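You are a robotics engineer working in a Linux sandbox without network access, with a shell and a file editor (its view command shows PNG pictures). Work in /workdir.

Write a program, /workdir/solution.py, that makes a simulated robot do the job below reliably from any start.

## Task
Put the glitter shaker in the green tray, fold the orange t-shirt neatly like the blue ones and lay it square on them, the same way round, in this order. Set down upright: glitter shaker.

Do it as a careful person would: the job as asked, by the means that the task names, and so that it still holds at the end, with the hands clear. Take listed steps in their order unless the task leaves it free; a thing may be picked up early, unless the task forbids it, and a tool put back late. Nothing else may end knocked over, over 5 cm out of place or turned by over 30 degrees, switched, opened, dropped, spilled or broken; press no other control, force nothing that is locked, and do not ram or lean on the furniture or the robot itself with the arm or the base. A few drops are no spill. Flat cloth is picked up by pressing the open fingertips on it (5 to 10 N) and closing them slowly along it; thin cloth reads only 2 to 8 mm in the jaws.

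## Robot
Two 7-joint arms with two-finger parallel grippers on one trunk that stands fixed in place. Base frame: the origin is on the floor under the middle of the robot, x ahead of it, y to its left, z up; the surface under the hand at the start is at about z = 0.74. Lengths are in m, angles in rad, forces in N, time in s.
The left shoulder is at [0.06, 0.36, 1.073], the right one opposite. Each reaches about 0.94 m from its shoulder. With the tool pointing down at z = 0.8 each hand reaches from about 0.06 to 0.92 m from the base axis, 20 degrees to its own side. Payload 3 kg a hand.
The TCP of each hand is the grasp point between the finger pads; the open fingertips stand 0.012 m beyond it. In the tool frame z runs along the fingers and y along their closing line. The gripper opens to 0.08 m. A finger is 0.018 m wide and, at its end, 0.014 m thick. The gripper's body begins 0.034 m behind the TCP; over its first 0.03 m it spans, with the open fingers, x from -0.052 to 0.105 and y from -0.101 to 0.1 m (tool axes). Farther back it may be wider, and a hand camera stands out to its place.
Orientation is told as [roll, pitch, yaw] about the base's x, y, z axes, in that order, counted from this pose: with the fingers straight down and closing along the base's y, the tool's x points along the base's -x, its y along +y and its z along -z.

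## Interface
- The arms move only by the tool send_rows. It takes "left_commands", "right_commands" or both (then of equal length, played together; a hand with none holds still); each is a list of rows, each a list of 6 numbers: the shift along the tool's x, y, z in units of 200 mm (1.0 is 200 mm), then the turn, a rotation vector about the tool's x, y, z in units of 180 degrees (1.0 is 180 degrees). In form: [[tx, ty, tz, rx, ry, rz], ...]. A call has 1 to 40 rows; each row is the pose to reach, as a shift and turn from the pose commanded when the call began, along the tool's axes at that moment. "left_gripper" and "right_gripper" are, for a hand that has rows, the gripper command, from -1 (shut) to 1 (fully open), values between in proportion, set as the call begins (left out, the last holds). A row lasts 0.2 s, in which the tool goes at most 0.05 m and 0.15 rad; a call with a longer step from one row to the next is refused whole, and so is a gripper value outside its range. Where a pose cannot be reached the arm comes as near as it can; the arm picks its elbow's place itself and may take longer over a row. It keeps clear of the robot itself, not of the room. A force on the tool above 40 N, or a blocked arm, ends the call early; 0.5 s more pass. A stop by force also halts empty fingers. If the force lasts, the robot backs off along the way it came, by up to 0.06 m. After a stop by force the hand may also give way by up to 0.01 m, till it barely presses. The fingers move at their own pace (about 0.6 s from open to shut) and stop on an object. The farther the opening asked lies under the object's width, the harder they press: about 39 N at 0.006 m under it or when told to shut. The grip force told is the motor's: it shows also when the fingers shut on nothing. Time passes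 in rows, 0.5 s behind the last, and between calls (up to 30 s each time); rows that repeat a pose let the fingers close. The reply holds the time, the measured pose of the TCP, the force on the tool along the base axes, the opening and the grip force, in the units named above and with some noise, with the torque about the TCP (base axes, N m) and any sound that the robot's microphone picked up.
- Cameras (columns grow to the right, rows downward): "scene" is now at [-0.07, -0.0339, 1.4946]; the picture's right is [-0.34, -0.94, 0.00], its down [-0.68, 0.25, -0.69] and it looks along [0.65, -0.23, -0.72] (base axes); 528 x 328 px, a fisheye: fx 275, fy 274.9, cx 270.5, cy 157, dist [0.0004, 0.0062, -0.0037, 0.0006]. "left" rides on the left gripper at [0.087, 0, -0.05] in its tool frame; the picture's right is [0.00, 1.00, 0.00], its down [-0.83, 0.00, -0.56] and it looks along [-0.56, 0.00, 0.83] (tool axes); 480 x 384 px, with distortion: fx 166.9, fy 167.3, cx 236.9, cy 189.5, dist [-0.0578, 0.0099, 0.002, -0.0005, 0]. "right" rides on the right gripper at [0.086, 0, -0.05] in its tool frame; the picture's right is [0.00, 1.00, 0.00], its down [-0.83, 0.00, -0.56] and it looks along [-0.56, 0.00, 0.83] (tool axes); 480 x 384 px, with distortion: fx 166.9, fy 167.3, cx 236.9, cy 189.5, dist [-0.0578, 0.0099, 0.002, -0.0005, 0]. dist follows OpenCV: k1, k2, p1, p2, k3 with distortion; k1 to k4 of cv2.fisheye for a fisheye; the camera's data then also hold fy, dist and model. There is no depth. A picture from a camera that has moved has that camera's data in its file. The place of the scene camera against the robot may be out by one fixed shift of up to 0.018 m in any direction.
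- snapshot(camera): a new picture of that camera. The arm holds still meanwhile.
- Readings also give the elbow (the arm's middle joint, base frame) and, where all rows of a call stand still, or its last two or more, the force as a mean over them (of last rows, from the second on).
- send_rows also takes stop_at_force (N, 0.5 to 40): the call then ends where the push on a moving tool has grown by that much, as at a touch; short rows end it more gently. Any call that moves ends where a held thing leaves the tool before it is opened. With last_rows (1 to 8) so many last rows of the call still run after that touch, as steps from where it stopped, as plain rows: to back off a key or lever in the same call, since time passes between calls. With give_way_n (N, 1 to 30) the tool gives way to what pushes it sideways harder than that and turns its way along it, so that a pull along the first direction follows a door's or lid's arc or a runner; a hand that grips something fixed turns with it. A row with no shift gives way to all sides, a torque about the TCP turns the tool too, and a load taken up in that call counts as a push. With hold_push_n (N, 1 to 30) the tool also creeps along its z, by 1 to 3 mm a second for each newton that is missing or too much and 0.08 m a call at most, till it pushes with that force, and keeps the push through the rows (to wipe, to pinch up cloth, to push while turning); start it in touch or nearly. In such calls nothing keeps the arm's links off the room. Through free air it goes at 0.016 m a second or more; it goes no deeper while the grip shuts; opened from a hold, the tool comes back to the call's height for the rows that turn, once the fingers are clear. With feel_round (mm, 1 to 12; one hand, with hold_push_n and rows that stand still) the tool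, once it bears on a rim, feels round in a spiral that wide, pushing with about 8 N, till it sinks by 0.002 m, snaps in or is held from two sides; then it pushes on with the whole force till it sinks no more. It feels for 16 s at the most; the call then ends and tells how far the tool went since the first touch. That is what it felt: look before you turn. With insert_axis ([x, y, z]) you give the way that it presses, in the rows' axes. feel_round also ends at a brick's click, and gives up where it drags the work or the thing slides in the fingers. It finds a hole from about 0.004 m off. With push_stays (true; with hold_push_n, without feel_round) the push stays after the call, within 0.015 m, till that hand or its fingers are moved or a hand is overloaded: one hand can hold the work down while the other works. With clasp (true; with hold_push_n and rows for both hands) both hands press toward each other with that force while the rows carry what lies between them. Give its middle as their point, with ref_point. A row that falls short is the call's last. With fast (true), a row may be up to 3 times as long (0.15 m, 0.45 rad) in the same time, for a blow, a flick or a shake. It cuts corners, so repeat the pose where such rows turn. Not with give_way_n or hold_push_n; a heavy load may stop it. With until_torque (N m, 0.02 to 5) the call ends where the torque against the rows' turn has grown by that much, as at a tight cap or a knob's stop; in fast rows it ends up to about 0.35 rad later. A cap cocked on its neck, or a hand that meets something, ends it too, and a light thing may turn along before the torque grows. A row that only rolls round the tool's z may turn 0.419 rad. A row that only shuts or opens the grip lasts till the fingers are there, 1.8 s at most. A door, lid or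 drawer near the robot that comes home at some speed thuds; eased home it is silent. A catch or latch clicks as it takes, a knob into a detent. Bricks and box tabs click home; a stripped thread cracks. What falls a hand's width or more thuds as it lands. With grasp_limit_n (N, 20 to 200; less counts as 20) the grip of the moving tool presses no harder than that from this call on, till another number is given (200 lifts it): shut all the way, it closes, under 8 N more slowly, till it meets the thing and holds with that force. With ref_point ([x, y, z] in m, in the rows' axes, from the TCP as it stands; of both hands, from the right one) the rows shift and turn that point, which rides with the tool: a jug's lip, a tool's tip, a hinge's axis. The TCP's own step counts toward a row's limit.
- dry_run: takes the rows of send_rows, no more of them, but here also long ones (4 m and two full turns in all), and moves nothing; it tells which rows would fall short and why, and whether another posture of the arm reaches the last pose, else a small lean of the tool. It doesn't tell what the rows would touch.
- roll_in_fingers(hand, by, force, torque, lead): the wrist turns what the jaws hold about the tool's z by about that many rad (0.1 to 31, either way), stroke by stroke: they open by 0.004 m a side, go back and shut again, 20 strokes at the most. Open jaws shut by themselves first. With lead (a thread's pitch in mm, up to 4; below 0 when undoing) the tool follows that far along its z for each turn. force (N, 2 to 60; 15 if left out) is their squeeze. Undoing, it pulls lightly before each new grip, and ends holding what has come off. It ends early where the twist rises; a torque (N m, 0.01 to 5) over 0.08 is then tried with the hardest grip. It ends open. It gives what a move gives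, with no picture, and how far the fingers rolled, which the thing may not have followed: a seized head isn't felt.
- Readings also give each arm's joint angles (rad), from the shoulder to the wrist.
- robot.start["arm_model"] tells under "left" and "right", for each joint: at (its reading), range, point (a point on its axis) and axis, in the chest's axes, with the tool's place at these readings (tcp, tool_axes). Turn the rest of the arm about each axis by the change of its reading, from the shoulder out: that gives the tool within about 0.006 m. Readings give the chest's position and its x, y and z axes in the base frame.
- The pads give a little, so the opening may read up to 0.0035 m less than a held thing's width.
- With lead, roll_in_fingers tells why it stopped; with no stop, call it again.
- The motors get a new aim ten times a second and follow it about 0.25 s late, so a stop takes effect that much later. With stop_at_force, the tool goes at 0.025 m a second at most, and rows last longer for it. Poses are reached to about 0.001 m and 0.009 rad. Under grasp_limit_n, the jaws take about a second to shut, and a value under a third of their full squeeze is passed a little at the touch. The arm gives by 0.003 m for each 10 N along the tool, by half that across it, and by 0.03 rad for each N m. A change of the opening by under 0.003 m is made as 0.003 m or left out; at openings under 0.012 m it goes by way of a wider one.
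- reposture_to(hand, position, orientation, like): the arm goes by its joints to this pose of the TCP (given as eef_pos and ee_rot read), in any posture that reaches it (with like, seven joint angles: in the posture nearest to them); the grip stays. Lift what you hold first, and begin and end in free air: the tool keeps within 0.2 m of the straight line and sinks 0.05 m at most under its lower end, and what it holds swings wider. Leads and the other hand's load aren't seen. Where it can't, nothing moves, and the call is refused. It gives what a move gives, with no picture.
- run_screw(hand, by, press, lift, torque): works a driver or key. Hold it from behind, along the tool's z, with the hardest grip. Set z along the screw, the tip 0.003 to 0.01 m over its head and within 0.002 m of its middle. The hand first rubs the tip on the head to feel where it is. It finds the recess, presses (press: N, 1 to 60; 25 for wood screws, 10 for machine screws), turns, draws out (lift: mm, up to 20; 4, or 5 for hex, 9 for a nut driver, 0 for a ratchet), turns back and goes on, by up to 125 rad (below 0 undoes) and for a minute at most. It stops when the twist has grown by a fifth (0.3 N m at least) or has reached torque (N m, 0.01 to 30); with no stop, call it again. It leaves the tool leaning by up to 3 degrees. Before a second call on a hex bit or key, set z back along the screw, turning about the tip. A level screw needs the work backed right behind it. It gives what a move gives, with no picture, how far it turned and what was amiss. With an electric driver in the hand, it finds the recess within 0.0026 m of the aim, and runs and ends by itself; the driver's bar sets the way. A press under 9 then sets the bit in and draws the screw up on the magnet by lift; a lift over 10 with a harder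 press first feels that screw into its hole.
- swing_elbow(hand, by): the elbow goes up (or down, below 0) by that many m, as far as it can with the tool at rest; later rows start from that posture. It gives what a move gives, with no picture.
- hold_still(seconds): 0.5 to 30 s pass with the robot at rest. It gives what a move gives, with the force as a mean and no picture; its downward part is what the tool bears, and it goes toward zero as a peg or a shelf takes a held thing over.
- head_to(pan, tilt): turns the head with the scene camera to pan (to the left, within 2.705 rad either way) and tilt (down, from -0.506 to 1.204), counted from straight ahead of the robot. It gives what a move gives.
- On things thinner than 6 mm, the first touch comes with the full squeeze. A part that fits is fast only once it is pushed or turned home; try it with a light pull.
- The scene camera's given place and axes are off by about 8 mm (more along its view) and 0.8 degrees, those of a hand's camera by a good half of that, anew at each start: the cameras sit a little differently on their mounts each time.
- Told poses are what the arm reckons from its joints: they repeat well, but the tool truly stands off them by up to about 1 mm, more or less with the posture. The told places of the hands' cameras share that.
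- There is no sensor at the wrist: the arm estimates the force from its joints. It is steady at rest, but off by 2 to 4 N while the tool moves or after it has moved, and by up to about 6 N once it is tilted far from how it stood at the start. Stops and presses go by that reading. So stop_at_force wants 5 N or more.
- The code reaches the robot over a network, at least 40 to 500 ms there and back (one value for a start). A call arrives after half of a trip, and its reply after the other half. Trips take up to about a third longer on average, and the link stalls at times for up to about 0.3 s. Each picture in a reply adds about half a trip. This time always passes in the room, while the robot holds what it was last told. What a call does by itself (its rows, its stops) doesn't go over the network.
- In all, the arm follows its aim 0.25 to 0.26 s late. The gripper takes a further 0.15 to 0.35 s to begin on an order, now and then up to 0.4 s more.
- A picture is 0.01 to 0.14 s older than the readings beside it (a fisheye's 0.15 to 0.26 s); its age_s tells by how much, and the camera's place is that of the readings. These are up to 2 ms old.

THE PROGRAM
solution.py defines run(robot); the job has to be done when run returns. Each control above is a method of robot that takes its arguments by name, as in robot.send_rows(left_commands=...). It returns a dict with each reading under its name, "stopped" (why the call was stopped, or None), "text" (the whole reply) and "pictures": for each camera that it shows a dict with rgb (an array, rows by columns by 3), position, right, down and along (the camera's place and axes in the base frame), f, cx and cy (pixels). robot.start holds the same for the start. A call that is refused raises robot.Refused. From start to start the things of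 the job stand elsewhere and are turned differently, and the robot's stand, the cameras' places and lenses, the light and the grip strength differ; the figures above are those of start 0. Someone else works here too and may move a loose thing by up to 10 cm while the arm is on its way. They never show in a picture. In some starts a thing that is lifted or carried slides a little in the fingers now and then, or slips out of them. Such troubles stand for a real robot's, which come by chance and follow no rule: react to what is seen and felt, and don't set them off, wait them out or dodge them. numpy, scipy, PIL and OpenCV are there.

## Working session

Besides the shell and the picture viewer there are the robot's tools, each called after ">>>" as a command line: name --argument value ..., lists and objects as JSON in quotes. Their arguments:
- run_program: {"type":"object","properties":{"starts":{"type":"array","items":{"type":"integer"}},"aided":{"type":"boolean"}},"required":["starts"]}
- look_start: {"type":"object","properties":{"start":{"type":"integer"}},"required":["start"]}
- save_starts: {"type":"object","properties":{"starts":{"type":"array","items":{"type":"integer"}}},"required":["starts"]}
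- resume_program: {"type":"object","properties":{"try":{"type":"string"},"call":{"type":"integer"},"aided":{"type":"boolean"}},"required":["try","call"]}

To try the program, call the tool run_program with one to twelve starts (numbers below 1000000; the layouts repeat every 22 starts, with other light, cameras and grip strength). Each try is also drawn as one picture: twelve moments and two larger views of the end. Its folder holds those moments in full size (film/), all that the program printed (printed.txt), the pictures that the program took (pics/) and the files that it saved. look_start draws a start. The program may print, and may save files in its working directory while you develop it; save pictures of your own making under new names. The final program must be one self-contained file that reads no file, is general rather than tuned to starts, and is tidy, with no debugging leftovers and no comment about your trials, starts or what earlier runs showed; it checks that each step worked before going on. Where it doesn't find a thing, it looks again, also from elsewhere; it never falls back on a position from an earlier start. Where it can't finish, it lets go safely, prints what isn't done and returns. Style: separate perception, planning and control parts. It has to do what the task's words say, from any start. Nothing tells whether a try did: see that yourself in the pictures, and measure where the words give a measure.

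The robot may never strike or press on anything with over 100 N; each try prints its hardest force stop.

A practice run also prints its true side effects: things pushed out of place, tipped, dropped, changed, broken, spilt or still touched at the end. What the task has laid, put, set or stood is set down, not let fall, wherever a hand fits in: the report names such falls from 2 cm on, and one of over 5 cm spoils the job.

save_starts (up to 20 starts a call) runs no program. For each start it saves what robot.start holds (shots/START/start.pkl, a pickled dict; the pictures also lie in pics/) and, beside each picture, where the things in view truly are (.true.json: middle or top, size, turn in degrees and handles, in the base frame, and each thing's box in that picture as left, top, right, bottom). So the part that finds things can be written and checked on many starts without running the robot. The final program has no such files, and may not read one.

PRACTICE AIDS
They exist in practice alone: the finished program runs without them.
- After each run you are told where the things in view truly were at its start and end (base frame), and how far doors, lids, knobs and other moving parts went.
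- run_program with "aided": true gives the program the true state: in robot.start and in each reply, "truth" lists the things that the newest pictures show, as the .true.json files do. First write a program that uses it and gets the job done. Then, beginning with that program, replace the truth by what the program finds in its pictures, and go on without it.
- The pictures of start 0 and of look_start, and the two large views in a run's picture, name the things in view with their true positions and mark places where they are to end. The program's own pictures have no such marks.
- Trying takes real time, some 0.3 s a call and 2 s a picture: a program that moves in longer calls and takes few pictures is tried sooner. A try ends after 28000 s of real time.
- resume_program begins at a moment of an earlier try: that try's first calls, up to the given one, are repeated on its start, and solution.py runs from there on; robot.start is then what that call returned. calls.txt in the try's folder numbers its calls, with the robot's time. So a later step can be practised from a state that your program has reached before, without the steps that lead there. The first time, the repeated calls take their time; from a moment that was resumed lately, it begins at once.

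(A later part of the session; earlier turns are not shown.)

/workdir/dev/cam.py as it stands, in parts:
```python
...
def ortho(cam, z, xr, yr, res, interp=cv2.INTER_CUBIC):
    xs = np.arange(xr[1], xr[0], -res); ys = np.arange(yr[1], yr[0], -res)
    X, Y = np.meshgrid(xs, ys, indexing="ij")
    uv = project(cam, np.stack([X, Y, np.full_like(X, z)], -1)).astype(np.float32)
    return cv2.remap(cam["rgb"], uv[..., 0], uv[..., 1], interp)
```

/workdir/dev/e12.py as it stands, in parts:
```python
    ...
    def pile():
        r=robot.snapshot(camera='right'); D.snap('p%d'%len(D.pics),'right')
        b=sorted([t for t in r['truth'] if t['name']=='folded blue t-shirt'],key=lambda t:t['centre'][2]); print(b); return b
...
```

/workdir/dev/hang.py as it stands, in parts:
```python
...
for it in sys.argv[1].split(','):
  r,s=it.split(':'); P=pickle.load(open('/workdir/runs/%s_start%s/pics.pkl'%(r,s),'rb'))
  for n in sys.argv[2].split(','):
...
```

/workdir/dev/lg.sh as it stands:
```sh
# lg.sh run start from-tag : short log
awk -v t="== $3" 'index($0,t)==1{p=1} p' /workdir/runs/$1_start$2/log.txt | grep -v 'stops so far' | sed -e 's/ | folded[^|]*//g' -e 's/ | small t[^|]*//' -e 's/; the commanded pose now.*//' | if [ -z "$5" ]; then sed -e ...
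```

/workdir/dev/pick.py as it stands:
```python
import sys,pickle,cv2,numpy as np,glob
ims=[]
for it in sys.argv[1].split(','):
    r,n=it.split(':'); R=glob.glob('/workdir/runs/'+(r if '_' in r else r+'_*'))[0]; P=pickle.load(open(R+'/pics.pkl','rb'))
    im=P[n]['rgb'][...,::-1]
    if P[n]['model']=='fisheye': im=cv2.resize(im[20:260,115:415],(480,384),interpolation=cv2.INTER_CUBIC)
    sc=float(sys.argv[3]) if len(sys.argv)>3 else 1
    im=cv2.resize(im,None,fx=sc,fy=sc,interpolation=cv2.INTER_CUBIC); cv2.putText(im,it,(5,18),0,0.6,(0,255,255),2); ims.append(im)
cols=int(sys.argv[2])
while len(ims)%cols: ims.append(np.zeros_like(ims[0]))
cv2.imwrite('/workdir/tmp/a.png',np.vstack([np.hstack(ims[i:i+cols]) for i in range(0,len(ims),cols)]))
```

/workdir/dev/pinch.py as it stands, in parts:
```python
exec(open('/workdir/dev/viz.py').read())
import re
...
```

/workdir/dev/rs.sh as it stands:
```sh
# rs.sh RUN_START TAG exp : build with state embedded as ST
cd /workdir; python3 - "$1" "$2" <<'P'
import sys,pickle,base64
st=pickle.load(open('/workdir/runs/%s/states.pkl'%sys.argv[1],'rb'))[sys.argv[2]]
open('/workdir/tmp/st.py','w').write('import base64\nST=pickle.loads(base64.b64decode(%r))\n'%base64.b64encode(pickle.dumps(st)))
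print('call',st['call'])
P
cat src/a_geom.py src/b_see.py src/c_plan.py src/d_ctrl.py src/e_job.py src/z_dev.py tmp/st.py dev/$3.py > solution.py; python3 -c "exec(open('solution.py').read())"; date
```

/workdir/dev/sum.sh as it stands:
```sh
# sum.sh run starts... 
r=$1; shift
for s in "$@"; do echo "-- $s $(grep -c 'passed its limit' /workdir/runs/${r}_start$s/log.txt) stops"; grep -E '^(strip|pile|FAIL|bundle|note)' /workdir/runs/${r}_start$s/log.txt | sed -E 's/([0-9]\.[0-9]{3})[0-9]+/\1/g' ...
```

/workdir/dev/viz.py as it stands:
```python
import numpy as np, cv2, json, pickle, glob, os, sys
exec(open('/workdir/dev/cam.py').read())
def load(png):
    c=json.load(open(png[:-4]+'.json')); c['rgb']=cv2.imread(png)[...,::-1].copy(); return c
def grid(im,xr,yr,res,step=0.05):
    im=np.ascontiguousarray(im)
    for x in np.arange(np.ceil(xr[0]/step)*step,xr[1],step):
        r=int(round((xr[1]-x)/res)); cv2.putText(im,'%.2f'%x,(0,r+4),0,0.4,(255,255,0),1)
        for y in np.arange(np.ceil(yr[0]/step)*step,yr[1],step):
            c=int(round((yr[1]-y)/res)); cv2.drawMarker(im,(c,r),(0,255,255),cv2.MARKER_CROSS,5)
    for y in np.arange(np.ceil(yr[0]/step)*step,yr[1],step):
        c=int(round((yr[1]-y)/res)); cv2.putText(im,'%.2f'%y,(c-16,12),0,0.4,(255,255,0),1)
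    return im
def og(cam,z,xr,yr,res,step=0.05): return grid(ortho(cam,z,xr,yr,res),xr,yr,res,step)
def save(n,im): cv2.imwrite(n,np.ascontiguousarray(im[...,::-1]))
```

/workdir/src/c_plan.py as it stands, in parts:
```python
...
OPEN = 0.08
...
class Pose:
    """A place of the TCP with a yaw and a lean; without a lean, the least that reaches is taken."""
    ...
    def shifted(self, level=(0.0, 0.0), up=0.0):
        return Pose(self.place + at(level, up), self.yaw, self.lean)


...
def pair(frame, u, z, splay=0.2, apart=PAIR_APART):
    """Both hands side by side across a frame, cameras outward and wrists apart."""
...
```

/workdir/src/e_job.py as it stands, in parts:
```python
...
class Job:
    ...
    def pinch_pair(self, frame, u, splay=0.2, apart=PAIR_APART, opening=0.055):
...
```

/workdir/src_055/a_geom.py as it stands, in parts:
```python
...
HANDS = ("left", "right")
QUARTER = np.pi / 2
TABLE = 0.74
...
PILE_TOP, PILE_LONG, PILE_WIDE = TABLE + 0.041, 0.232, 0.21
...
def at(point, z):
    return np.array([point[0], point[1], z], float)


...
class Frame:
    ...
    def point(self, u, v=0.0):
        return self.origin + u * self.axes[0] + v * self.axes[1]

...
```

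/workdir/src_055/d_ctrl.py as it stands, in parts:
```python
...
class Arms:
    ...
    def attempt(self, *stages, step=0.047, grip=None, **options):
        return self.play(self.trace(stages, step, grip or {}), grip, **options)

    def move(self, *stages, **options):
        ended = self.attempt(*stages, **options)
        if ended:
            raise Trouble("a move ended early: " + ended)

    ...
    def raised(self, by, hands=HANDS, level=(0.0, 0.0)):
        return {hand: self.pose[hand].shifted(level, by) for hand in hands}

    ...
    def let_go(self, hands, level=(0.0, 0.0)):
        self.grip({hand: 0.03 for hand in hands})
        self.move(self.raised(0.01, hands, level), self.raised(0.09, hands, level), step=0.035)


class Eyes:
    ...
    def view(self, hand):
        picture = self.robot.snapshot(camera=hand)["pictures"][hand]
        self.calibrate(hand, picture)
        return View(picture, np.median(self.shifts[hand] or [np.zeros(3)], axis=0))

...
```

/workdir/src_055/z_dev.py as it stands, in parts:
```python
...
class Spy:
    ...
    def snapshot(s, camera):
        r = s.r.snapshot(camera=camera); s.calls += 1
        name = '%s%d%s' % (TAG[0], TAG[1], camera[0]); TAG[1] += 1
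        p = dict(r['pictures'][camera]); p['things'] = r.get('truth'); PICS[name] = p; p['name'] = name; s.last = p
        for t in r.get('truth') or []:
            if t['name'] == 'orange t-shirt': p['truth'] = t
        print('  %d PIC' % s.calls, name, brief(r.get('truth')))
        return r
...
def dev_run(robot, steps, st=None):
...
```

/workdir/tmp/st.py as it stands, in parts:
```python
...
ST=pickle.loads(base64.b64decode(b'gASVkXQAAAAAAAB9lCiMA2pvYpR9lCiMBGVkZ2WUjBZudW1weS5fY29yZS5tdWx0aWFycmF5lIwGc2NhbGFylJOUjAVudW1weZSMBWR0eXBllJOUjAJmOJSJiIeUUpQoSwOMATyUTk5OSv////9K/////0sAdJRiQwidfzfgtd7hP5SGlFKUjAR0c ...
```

View /workdir/runs/056_start3/film/09_209s.png

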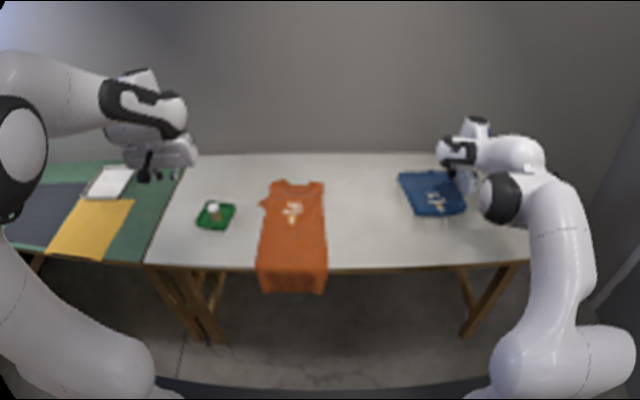

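```bash
cd /workdir; cat runs/056_start3/printed.txt | cut -c1-300; grep -n -B2 -A2 'approached as far' runs/056_start5/log.txt | cut -c1-330; python3 - <<'P'
import pickle
P=pickle.load(open('/workdir/runs/056_start3/pics.pkl','rb'))
for n in ('h0r','h1r','h2r','h3r'):
    print(n,[(t['name'],t['centre'],t['yaw'],t.get('size')) for t in P[n]['things'] if 'orange' not in t['name'] and 'tray' not in t['name']])
P
```

```text
DONE
66-  61 PIC d1s glitter [0.716, 0.352, 0.77] -159.0 0 | shirt ABCD [[0.753, -0.202, 0.923], [0.724, -0.182, 1.249], [0.72, 0.187, 1.287], [0.731, 0.105, 0.767]] N [0.749, 0.241, 1.011]
67-  62 t119 n15 l[0.8766, 0.2507, 1.2623] F[-0.7, 0.8, 0.9] w0.0031 r[0.9458, -0.0994, 1.24] F[1.3, -0.7, 3.9] w0.0031
68:  >> right hand out of reach, approached as far as the arm can: row 13 (row 13: the arm is stretched; short by 0.011 m and 0.035 rad)
69-  63 PIC d2s glitter [0.716, 0.352, 0.77] -159.0 0 | shirt ABCD [[0.997, -0.116, 0.916], [0.961, -0.104, 1.23], [0.875, 0.253, 1.265], [0.923, 0.157, 0.747]] N [0.9, 0.304, 0.985]
70-  64 t120 n1 l[0.8767, 0.2495, 1.2609] F[-0.1, 1.2, 1.4] w0.0031 r[0.9465, -0.0994, 1.2393] F[1.2, -1.2, 3.9] w0.0031
71:  >> right hand out of reach, approached as far as the arm can: row 1 (row 1: the arm is stretched; short by 0.009 m and 0.035 rad)
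72-  65 t126 n26 l[0.4008, 0.1436, 0.7721] F[0.4, -0.7, 0.5] w0.0031 r[0.4989, -0.1983, 0.7711] F[0.6, -0.8, 1.1] w0.0028
73-  66 PIC d3s glitter [0.716, 0.352, 0.77] -159.0 0 | shirt ABCD [[0.827, -0.202, 0.742], [0.499, -0.208, 0.756], [0.402, 0.143, 0.776], [0.915, 0.159, 0.743]] N [0.651, 0.261, 0.742] | small t [0.716, 0.352, 0.752] -115.0 0 | folded  [0.832, -0.44, 0.771] -86.0 0 | folded  [0.844, -0.445, 0.75] -89.0 0
h0r [('glitter shaker', [0.702, 0.351, 0.77], -128.0, [0.038, 0.038, 0.052]), ('folded blue t-shirt', [0.81, -0.46, 0.771], -93.0, [0.215, 0.244, 0.021]), ('folded blue t-shirt', [0.819, -0.471, 0.75], -95.0, [0.215, 0.244, 0.021]), ('glue bottle', [1.01, -0.65, 0.827], -75.0, [0.066, 0.042, 0.175])]
h1r [('glitter shaker', [0.702, 0.351, 0.77], -128.0, [0.038, 0.038, 0.052]), ('folded blue t-shirt', [0.811, -0.378, 0.771], -83.0, [0.215, 0.244, 0.021]), ('folded blue t-shirt', [0.825, -0.38, 0.75], -86.0, [0.215, 0.244, 0.021]), ('glue bottle', [1.01, -0.65, 0.827], -75.0, [0.066, 0.042, 0.175])]
h2r [('glitter shaker', [0.702, 0.351, 0.77], -128.0, [0.038, 0.038, 0.052]), ('folded blue t-shirt', [0.778, -0.234, 0.771], -67.0, [0.215, 0.244, 0.021]), ('folded blue t-shirt', [0.8, -0.237, 0.75], -72.0, [0.215, 0.244, 0.021]), ('glue bottle', [1.01, -0.65, 0.827], -75.0, [0.066, 0.042, 0.175])]
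h3r [('glitter shaker', [0.702, 0.351, 0.77], -128.0, [0.038, 0.038, 0.052]), ('folded blue t-shirt', [0.746, -0.184, 0.771], -49.0, [0.215, 0.244, 0.021]), ('folded blue t-shirt', [0.765, -0.184, 0.75], -55.0, [0.215, 0.244, 0.021])]
```

```bash
cd /workdir; python3 dev/multi.py 056 0,2,3,4,5,11,6,8 g0l z 0.54 0.94 -0.08 0.24 0.0011 4; cp tmp/b.png tmp/c.png;  python3 dev/multi.py 056 0,2,3,4,5,11,6,8 f0l z 0.47 0.79 -0.26 0.30 0.0015 4; python3 -c "
from PIL import Image
a=Image.open('/workdir/tmp/c.png');b=Image.open('/workdir/tmp/b.png');c=Image.new('RGB',(max(a.width,b.width),a.height+b.height));c.paste(a,(0,0));c.paste(b,(0,a.height));c.save('/workdir/tmp/b.png');print(c.size)"
```

```text
(1464, 2196)Traceback (most recent call last):
  File "/workdir/dev/multi.py", line 18, in <module>
    z=float(sys.argv[4]); xr=tuple(map(float,sys.argv[5:7])); yr=tuple(map(float,sys.argv[7:9])); res=float(sys.argv[9]); cols=int(sys.argv[10])
ValueError: could not convert string to float: 'z'
Traceback (most recent call last):
  File "/workdir/dev/multi.py", line 18, in <module>
    z=float(sys.argv[4]); xr=tuple(map(float,sys.argv[5:7])); yr=tuple(map(float,sys.argv[7:9])); res=float(sys.argv[9]); cols=int(sys.argv[10])
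ValueError: could not convert string to float: 'z'
```

View /workdir/tmp/b.png

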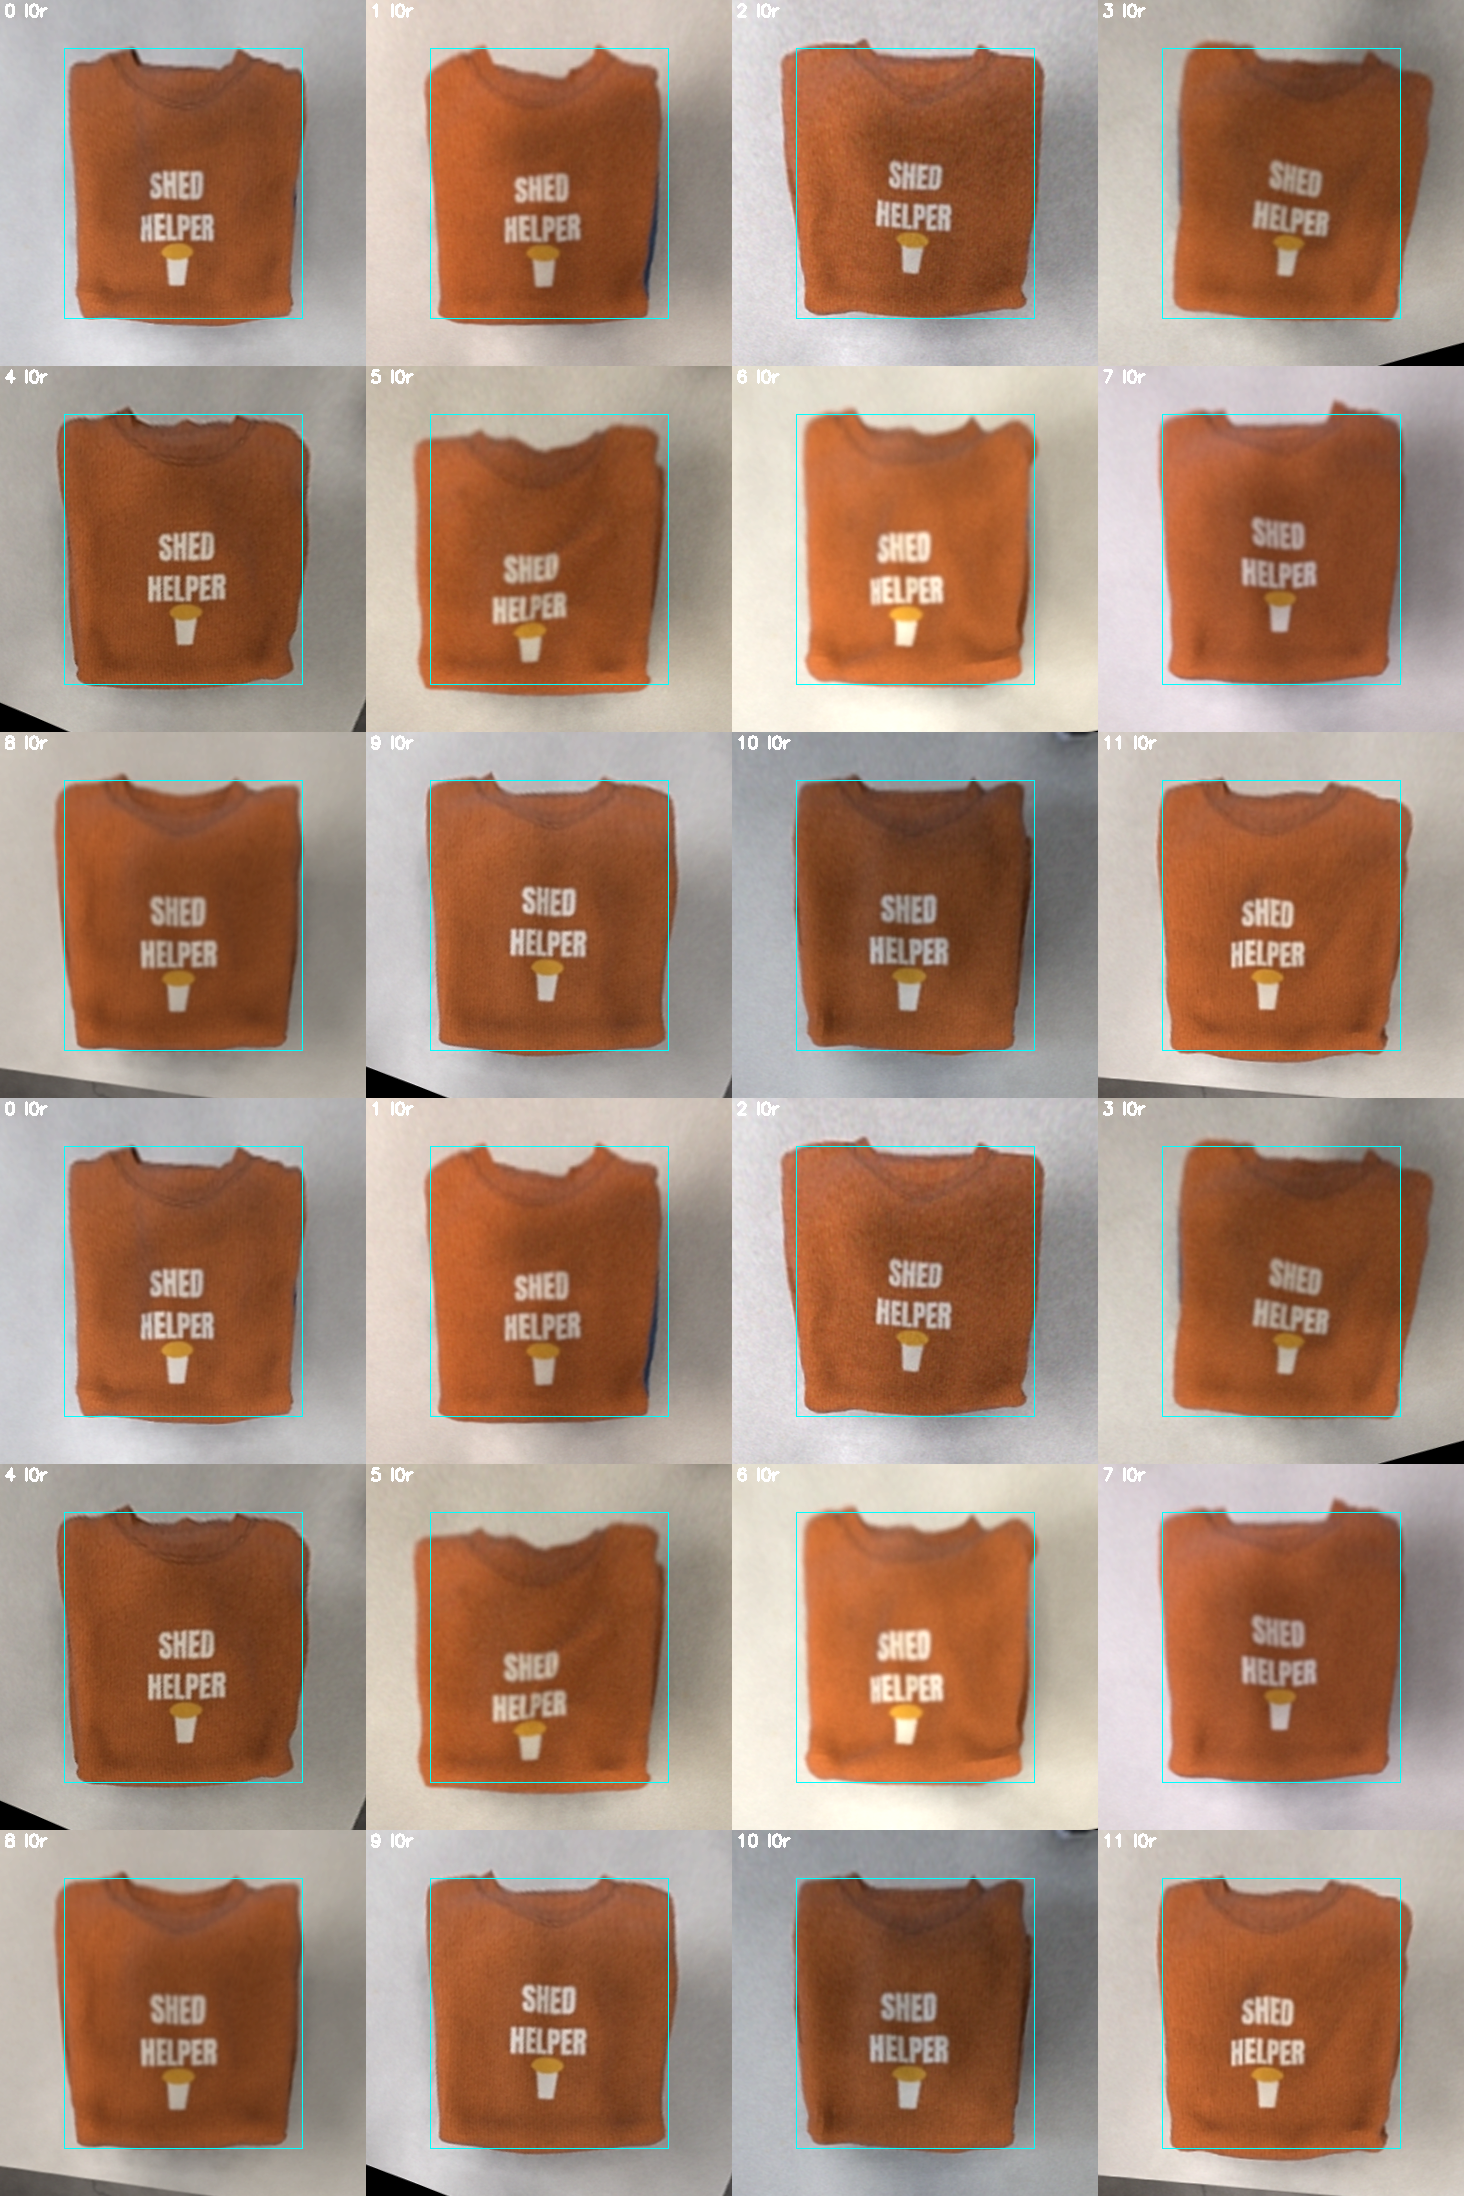

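```bash
cd /workdir; python3 dev/multi.py 056 0,2,3,4,5,11 g0l 0.748 0.54 0.94 -0.08 0.24 0.0014 6 && cp tmp/b.png tmp/c.png &&  python3 dev/multi.py 056 0,2,3,4,5,11 f0l 0.75 0.47 0.79 -0.26 0.30 0.0014 3 && python3 -c "
from PIL import Image
a=Image.open('/workdir/tmp/c.png');b=Image.open('/workdir/tmp/b.png');c=Image.new('RGB',(max(a.width,b.width),a.height+b.height));c.paste(a,(0,0));c.paste(b,(0,a.height));c.save('/workdir/tmp/b.png');print(c.size)"
```

```text
(1374, 744)
```

View /workdir/tmp/b.png

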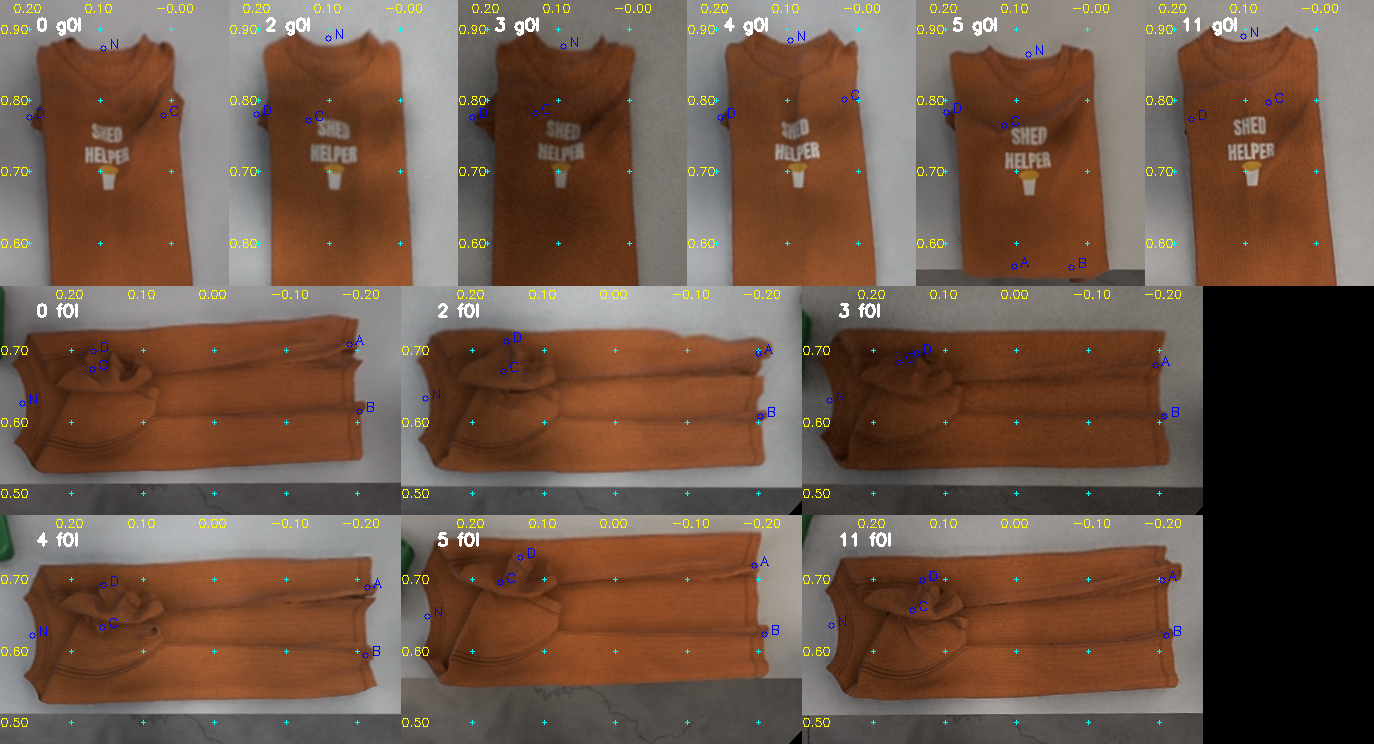

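```bash
cd /workdir; for d in runs/051_start*; do s=${d##*start}; echo "$s mod4=$((s%4)) $(grep -E '^(strip waist|bundle)' $d/log.txt | sed -E 's/([0-9]\.[0-9]{3})[0-9]+/\1/g' | tr '\n' ' ' | cut -c1-170)"; done; python3 - <<'P'
import pickle
P=pickle.load(open('/workdir/runs/051_start2/pics.pkl','rb')) if __import__('os').path.exists('/workdir/runs/051_start2') else None
P=pickle.load(open('/workdir/runs/056_start2/pics.pkl','rb'))
print(P['l0r']['truth'])
P
```

```text
0 mod4=0 strip waist [0.645 0.075] 2.968 0.181 bundle [[120, 105], [-112, 90], [-116, -90], [121, -92]] neck [124, 8] top 0.818 home [-43, 238] 27 
1 mod4=1 strip waist [0.645 0.074 ] 4.305 0.183 bundle [[108, 114], [-119, 97], [-111, -85], [116, -81]] neck [116, 22] top 0.815 home [-25, 118] 18 
10 mod4=2 
11 mod4=3 strip waist [0.645  0.084] 1.119 0.195 bundle [[104, 106], [-120, 101], [-117, -92], [97, -93]] neck [98, 8] top 0.822 home [-42, 230] 7 
13 mod4=1 
15 mod4=3 strip waist [0.645 0.087 ] 1.632 0.183 bundle [[103, 109], [-118, 80], [-127, -89], [92, -125]] neck [116, 0] top 0.824 home [-90, 250] 4 
16 mod4=0 strip waist [0.645 0.077] 3.582 0.181 bundle [[110, 117], [-117, 82], [-119, -84], [111, -104]] neck [123, 5] top 0.818 home [-42, 177] 48 
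17 mod4=1 
2 mod4=2 strip waist [0.645  0.087] 3.075 0.185 bundle [[109, 113], [-107, 92], [-105, -91], [124, -84]] neck [113, 20] top 0.826 home [-42, 151] 16 
6 mod4=2 strip waist [0.645 0.086] 0.792 0.200 bundle [[117, 93], [-112, 95], [-108, -97], [110, -92]] neck [122, 1] top 0.825 home [-27, 216] 41 
7 mod4=3 strip waist [0.645  0.084] 1.156 0.184 bundle [[98, 111], [-124, 89], [-120, -89], [115, -89]] neck [115, 12] top 0.828 home [-38, 210] 26 
8 mod4=0 
{'name': 'orange t-shirt', 'centre': [0.711, -0.372, 0.795], 'corners': [[0.821, -0.248, 0.782], [0.594, -0.293, 0.804], [0.606, -0.476, 0.795], [0.832, -0.477, 0.785]], 'top_z': 0.818, 'own_corners': [[0.791, -0.311, 0.784], [0.801, -0.425, 0.786], [0.741, -0.354, 0.795], [0.791, -0.304, 0.787]], 'lies_open': 0.3, 'neck': [0.837, -0.376, 0.774]}
```

```bash
cd /workdir; python3 -c "
from PIL import Image
a=Image.open('runs/056_start6/film.png'); print(a.size); w,h=a.size
a.crop((0,int(h*0.55),w,h)).save('tmp/a.png')"
```

```text
(1280, 1000)
```

View /workdir/tmp/a.png

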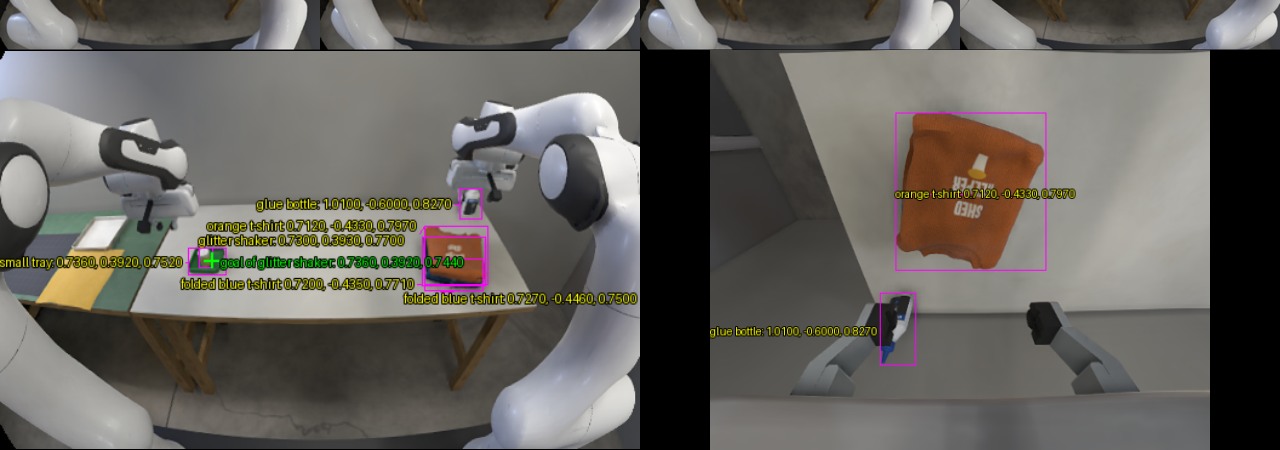

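```bash
cd /workdir; cat > dev/t8.py <<'P'
V = dict(toe=0.0, apart=0.115, splay=0.3, start=0.11, drag=0.0, opening=0.055, pat=True, end=(-0.097, 0.022), quick=False)
exec(OVER)
def toed(st, toe):
    st['left'].yaw += toe; st['right'].yaw -= toe; return st
def lay(job):
    A = job.arms; waist, pile = job.waist, job.pile; sp, ap = V['splay'], V['apart']
    job.pinch_pair(waist, 0.0, sp, ap, V['opening'])
    def over(u, z, share=1.0, **more): return toed(dict(pair(pile, u, PILE_TOP + z, sp, ap), **more), share * V['toe'])
    q = 0 if V['quick'] else 1; u0 = V['start']
    A.attempt(toed(pair(waist, 0.0, TABLE + 0.10, sp, ap), V['toe'] / 2), toed(pair(waist, 0.04, TABLE + 0.24, sp, ap), V['toe']),
              toed(dict(pair(waist, 0.04, PILE_TOP + 0.27, sp, ap), hold=2 * q), V['toe']), over(u0, 0.27, hold=3 * q), step=0.04)
    if q: A.robot.snapshot('scene'); job.eyes.view('right')
    path = V.get('path') or [(u0, 0.235, 1), (0.08, 0.21, 1), (0.0, 0.13, 0.7), (-0.07, 0.05, 0.0)]
    A.attempt(*[over(*p) for p in path], over(*V['end'], 0.0), step=0.025)
    A.let_go(HANDS, -0.015 * pile.axes[0])
def side_view(job):
    P = job.pile
    job.arms.attempt({'right': Pose(at(P.point(-0.03, -0.21), 0.86), P.angle + QUARTER, 0.0 * P.axes[1])}, grip={'right': OPEN})
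    job.arms.attempt({'right': Pose(at(P.point(-0.03, -0.17), 0.79), P.angle + QUARTER, 0.2 * P.axes[1])})
    job.eyes.view('right')
    job.arms.attempt(job.arms.raised(0.15, ['right']))
def pat(job):
    A = job.arms
    poses = pair(job.pile, -0.08, PILE_TOP + 0.07, 0.3, 0.115)
    A.move({'right': poses['right'].shifted(up=0.1)}, {h: poses[h].shifted(up=0.06) for h in HANDS}, poses, grip={h: 0.012 for h in HANDS})
    for u, ap in ((-0.085, 0.115), (-0.085, 0.16), (-0.065, 0.115)):
        A.attempt(pair(job.pile, u, PILE_TOP + 0.06, 0.3, ap), dict(pair(job.pile, u, PILE_TOP + 0.02, 0.3, ap), hold=2), step=0.01)
        A.attempt(A.raised(0.04), step=0.02)
    A.move(A.raised(0.06))
def run(robot):
    dev_run(robot, [('i', lay), ('j', top_view)] + ([('k', side_view), ('l', pat), ('m', top_view), ('n', side_view)] if V['pat'] else []), ST)
P
cat > dev/rv.sh <<'P'
# rv.sh RUN_START TAG exp 'python overrides'
cd /workdir; (printf 'OVER = %s\n' "'''$4'''"; cat dev/$3.py) > dev/_x.py; bash dev/rs.sh $1 $2 _x
P
bash dev/rv.sh 056_start4 i t8 'pass'
```

```text
call 100
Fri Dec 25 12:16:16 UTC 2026
```

>>> resume_program --try "056_start4" --call 100 --aided true

```text
start 4: the program ran to its end; ended at 286 s after 31 calls; force stops 0; side effects: hs pile was pushed out of place; picture: runs/057_start4/film.png
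truly, at the start (base frame, m): glitter shaker middle [0.614, -0.151, 0.766], turned -164.0 degrees; green tray top [0.773, 0.347, 0.744], turned -77.0 degrees; orange t-shirt middle [0.79, 0.103, 0.75], its own corners (two of the hem, then the upper outer ends) [[0.739, 0.204, 0.767], [0.713, 0.166, 0.742], [0.813, 0.286, 0.758], [0.728, -0.162, 0.741]], the middle of its top edge [0.75, 0.027, 0.772], 42% lying open; folded blue t-shirt middle [0.77, -0.452, 0.771], turned -61.0 degrees; small tray middle [0.773, 0.347, 0.752], turned -77.0 degrees; folded blue t-shirt middle [0.782, -0.453, 0.75], turned -64.0 degrees
truly, at the end (base frame, m): glitter shaker middle [0.771, 0.345, 0.77], turned -165.0 degrees; green tray top [0.773, 0.347, 0.744], turned -77.0 degrees; orange t-shirt middle [0.663, -0.279, 0.793], its own corners (two of the hem, then the upper outer ends) [[0.705, -0.197, 0.792], [0.765, -0.27, 0.786], [0.741, -0.247, 0.786], [0.699, -0.222, 0.789]], the middle of its top edge [0.769, -0.214, 0.781], 30% lying open; folded blue t-shirt middle [0.665, -0.276, 0.771], turned -55.0 degrees; folded blue t-shirt middle [0.674, -0.274, 0.75], turned -58.0 degrees; small tray middle [0.773, 0.347, 0.752], turned -77.0 degrees; glue bottle middle [1.01, -0.6, 0.827], turned -75.0 degrees
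DONE
```

```bash
cd /workdir; bash dev/sum.sh 057 4; W=150 bash dev/lg.sh 057 4 l 12; python3 dev/pick.py 057_start4:i0s,057_start4:i1r,057_start4:j0r,057_start4:k0r,057_start4:m0r,057_start4:n0r 3 1
```

```text
-- 4 0 stops
bundle [[114, 108], [-115, 94], [-107, -93], [97, -126]] neck [121, -7] top 0.815 home [-103, 175] 5
bundle [[115, 106], [-117, 98], [-108, -92], [96, -127]] neck [121, -9] top 0.814 home [-103, 175] 6
== l call 17 real 951
  18 t259 n20 l[0.5635, -0.2735, 0.853] F[0.7, -0.6, 0.2] w0.0124 r[0.6315, -0.3683, 0.8505] F[-0.4, -1.0, 1.5] w0.0122
  19 t262 n8 l[0.5598, -0.2764, 0.805] F[0.2, -0.7, 3.0] w0.0124 r[0.6281, -0.371, 0.8039] F[-0.9, -0.8, 9.2] w0.012
  20 t263 n3 l[0.5594, -0.2756, 0.8408] F[-0.5, -1.1, 0.4] w0.0124 r[0.6268, -0.3715, 0.8406] F[2.0, -3.2, -0.3] w0.0122
  21 t265 n9 l[0.5465, -0.2578, 0.8036] F[-1.8, -1.1, 3.1] w0.0123 r[0.6408, -0.3897, 0.8021] F[-0.4, -0.8, 5.2] w0.012
  22 t267 n3 l[0.5463, -0.258, 0.8413] F[-0.6, -1.5, -0.5] w0.0124 r[0.6401, -0.3898, 0.8405] F[0.2, -1.6, -0.3] w0.0122
  23 t269 n10 l[0.5761, -0.2646, 0.8044] F[0.2, -1.6, 2.9] w0.0124 r[0.6442, -0.3594, 0.8036] F[-1.7, -0.6, 7.6] w0.0122
  24 t271 n3 l[0.5759, -0.2648, 0.8407] F[0.5, -0.7, -2.1] w0.0124 r[0.6437, -0.3596, 0.8401] F[0.9, 0.4, 0.2] w0.0122
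  25 t272 n2 l[0.5756, -0.2637, 0.9014] F[-1.0, 0.1, 0.7] w0.0124 r[0.6435, -0.3592, 0.9005] F[-1.8, -0.9, 1.8] w0.0122
== m call 25 real 1014
  26 t279 n32 l[0.5796, 0.4012, 1.0197] F[-1.1, -1.0, -1.3] w0.0124 r[0.6437, -0.2751, 1.0185] F[0.4, -2.3, 0.4] w0.0796
  27 PIC m0r
```

View /workdir/tmp/a.png

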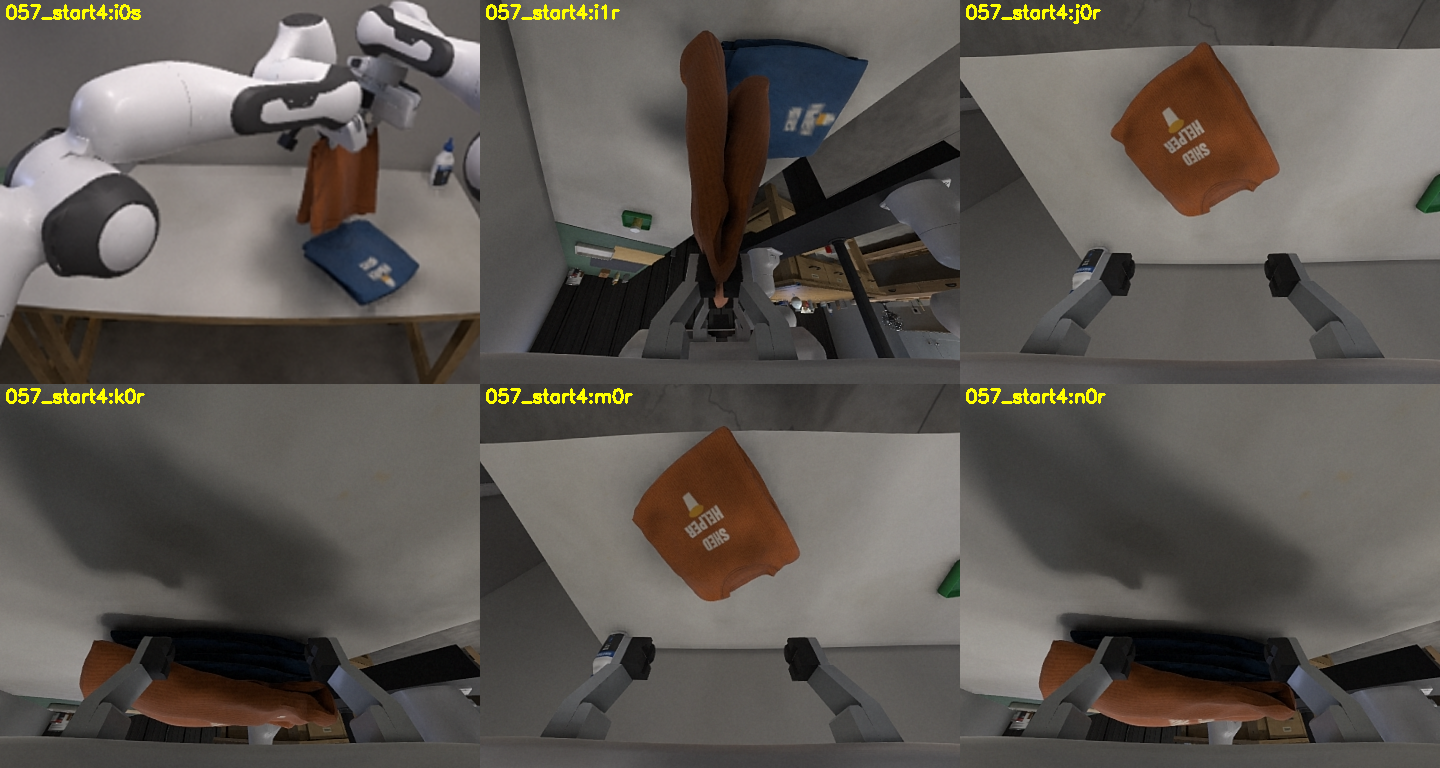

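```bash
cd /workdir; bash dev/rv.sh 056_start4 i t8 'V.update(pat=False,toe=0.22,apart=0.125)'
```

```text
call 100
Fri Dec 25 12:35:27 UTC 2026
```

>>> resume_program --try "056_start4" --call 100 --aided true

```text
start 4: the program ran to its end; ended at 247 s after 13 calls; force stops 0; side effects: hs pile was pushed out of place; picture: runs/058_start4/film.png
truly, at the start (base frame, m): glitter shaker middle [0.614, -0.151, 0.766], turned -164.0 degrees; green tray top [0.773, 0.347, 0.744], turned -77.0 degrees; orange t-shirt middle [0.79, 0.103, 0.75], its own corners (two of the hem, then the upper outer ends) [[0.739, 0.204, 0.767], [0.713, 0.166, 0.742], [0.813, 0.286, 0.758], [0.728, -0.162, 0.741]], the middle of its top edge [0.75, 0.027, 0.772], 42% lying open; folded blue t-shirt middle [0.77, -0.452, 0.771], turned -61.0 degrees; small tray middle [0.773, 0.347, 0.752], turned -77.0 degrees; folded blue t-shirt middle [0.782, -0.453, 0.75], turned -64.0 degrees
truly, at the end (base frame, m): glitter shaker middle [0.771, 0.345, 0.77], turned -165.0 degrees; green tray top [0.773, 0.347, 0.744], turned -77.0 degrees; orange t-shirt middle [0.661, -0.272, 0.795], its own corners (two of the hem, then the upper outer ends) [[0.692, -0.165, 0.784], [0.758, -0.272, 0.79], [0.727, -0.268, 0.79], [0.701, -0.211, 0.79]], the middle of its top edge [0.771, -0.209, 0.773], 30% lying open; folded blue t-shirt middle [0.663, -0.277, 0.771], turned -56.0 degrees; folded blue t-shirt middle [0.673, -0.275, 0.75], turned -58.0 degrees; small tray middle [0.773, 0.347, 0.752], turned -77.0 degrees
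DONE
```

```bash
cd /workdir; bash dev/sum.sh 058 4; grep '>>' runs/058_start4/log.txt | cut -c1-200; bash dev/rv.sh 056_start4 i t8 'V.update(pat=False,start=0.175,path=[(0.175,0.22,1),(0.16,0.20,1),(0.08,0.17,1),(0.0,0.11,1),(-0.07,0.05,0)])'
```

```text
-- 4 0 stops
bundle [[123, 105], [-110, 95], [-110, -85], [121, -103]] neck [128, -4] top 0.818 home [-105, 174] 5
call 100
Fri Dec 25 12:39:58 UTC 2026
```

>>> resume_program --try "056_start4" --call 100 --aided true

```text
start 4: the program ran to its end; ended at 248 s after 13 calls; force stops 0; side effects: hs pile was pushed out of place; picture: runs/059_start4/film.png
truly, at the start (base frame, m): glitter shaker middle [0.614, -0.151, 0.766], turned -164.0 degrees; green tray top [0.773, 0.347, 0.744], turned -77.0 degrees; orange t-shirt middle [0.79, 0.103, 0.75], its own corners (two of the hem, then the upper outer ends) [[0.739, 0.204, 0.767], [0.713, 0.166, 0.742], [0.813, 0.286, 0.758], [0.728, -0.162, 0.741]], the middle of its top edge [0.75, 0.027, 0.772], 42% lying open; folded blue t-shirt middle [0.77, -0.452, 0.771], turned -61.0 degrees; small tray middle [0.773, 0.347, 0.752], turned -77.0 degrees; folded blue t-shirt middle [0.782, -0.453, 0.75], turned -64.0 degrees
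truly, at the end (base frame, m): glitter shaker middle [0.771, 0.345, 0.77], turned -165.0 degrees; green tray top [0.773, 0.347, 0.744], turned -77.0 degrees; orange t-shirt middle [0.666, -0.272, 0.793], its own corners (two of the hem, then the upper outer ends) [[0.723, -0.181, 0.79], [0.777, -0.262, 0.791], [0.754, -0.272, 0.791], [0.721, -0.211, 0.791]], the middle of its top edge [0.764, -0.209, 0.78], 28% lying open; folded blue t-shirt middle [0.663, -0.277, 0.771], turned -55.0 degrees; folded blue t-shirt middle [0.673, -0.275, 0.75], turned -58.0 degrees; small tray middle [0.773, 0.347, 0.752], turned -77.0 degrees
DONE
```

```bash
cd /workdir; bash dev/sum.sh 059 4; grep '>>' runs/059_start4/log.txt | cut -c1-200
```

```text
-- 4 0 stops
bundle [[117, 115], [-109, 96], [-104, -93], [111, -107]] neck [122, -2] top 0.811 home [-105, 174] 6
```

```bash
cd /workdir; cat > dev/fin2.py <<'P'
exec(open('/workdir/dev/viz.py').read())
ims=[]; cols=int(sys.argv[2]); res=float(sys.argv[3]) if len(sys.argv)>3 else 0.0012
for item in sys.argv[1].split(','):
    run,s,n=item.split(':'); P=pickle.load(open('/workdir/runs/%s_start%s/pics.pkl'%(run,s),'rb')); N=int(0.33/res)
    if n not in P: ims.append(np.zeros((N,N,3),np.uint8)); continue
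    c=P[n]; o,a=c['pile']; big=np.ascontiguousarray(ortho(c,0.79,(o[0]-0.25,o[0]+0.25),(o[1]-0.25,o[1]+0.25),res)); m=big.shape[0]/2
    im=cv2.warpAffine(big,cv2.getRotationMatrix2D((m,m),-np.degrees(a),1),big.shape[:2]); k=int(m-N/2); im=np.clip(im[k:k+N,k:k+N]*1.4,0,255).astype(np.uint8).copy()
    h=N//2; cv2.rectangle(im,(h-int(0.1075/res),h-int(0.122/res)),(h+int(0.1075/res),h+int(0.122/res)),(0,255,255),1)
    cv2.putText(im,item,(4,16),0,0.55,(255,255,255),2); ims.append(im)
while len(ims)%cols: ims.append(np.zeros_like(ims[0]))
save('/workdir/tmp/b.png',np.vstack([np.hstack(ims[i:i+cols]) for i in range(0,len(ims),cols)]))
P
python3 dev/fin2.py 057:4:j0r,057:4:m0r,058:4:j0r,059:4:j0r 4 0.001; grep -E 'n(1[0-9]|2[0-9]) ' runs/059_start4/log.txt | cut -c1-150
```

```text
  1 t217 n25 l[0.6421, 0.1383, 0.8454] F[-0.6, -0.1, 0.9] w0.0548 r[0.648, 0.023, 0.845] F[0.8, -2.2, 1.8] w0.055
  6 t232 n21 l[0.7729, -0.1266, 1.0516] F[-0.8, -0.6, -0.1] w0.0073 r[0.8396, -0.2229, 1.0508] F[1.1, -1.1, 0.9] w0.0058
  9 t237 n20 l[0.5502, -0.2826, 0.8054] F[-0.9, -1.0, 3.0] w0.0075 r[0.6178, -0.3776, 0.8054] F[4.5, 0.8, 9.5] w0.0061
```

View /workdir/tmp/b.png

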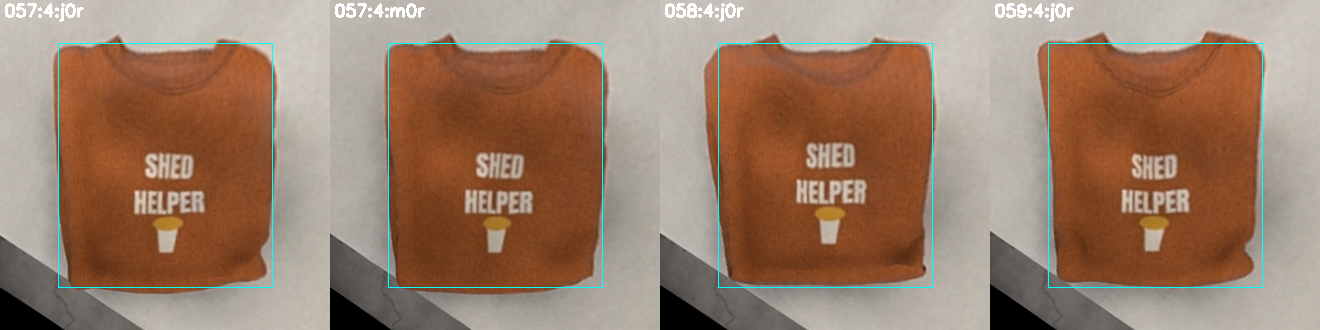

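```bash
cd /workdir; python3 dev/multi.py 056 0,2,4,6,8,10,1,3,5,7,9,11 e0l 0.746 0.50 0.95 -0.02 0.30 0.0014 6
```

```text
(no output)
```

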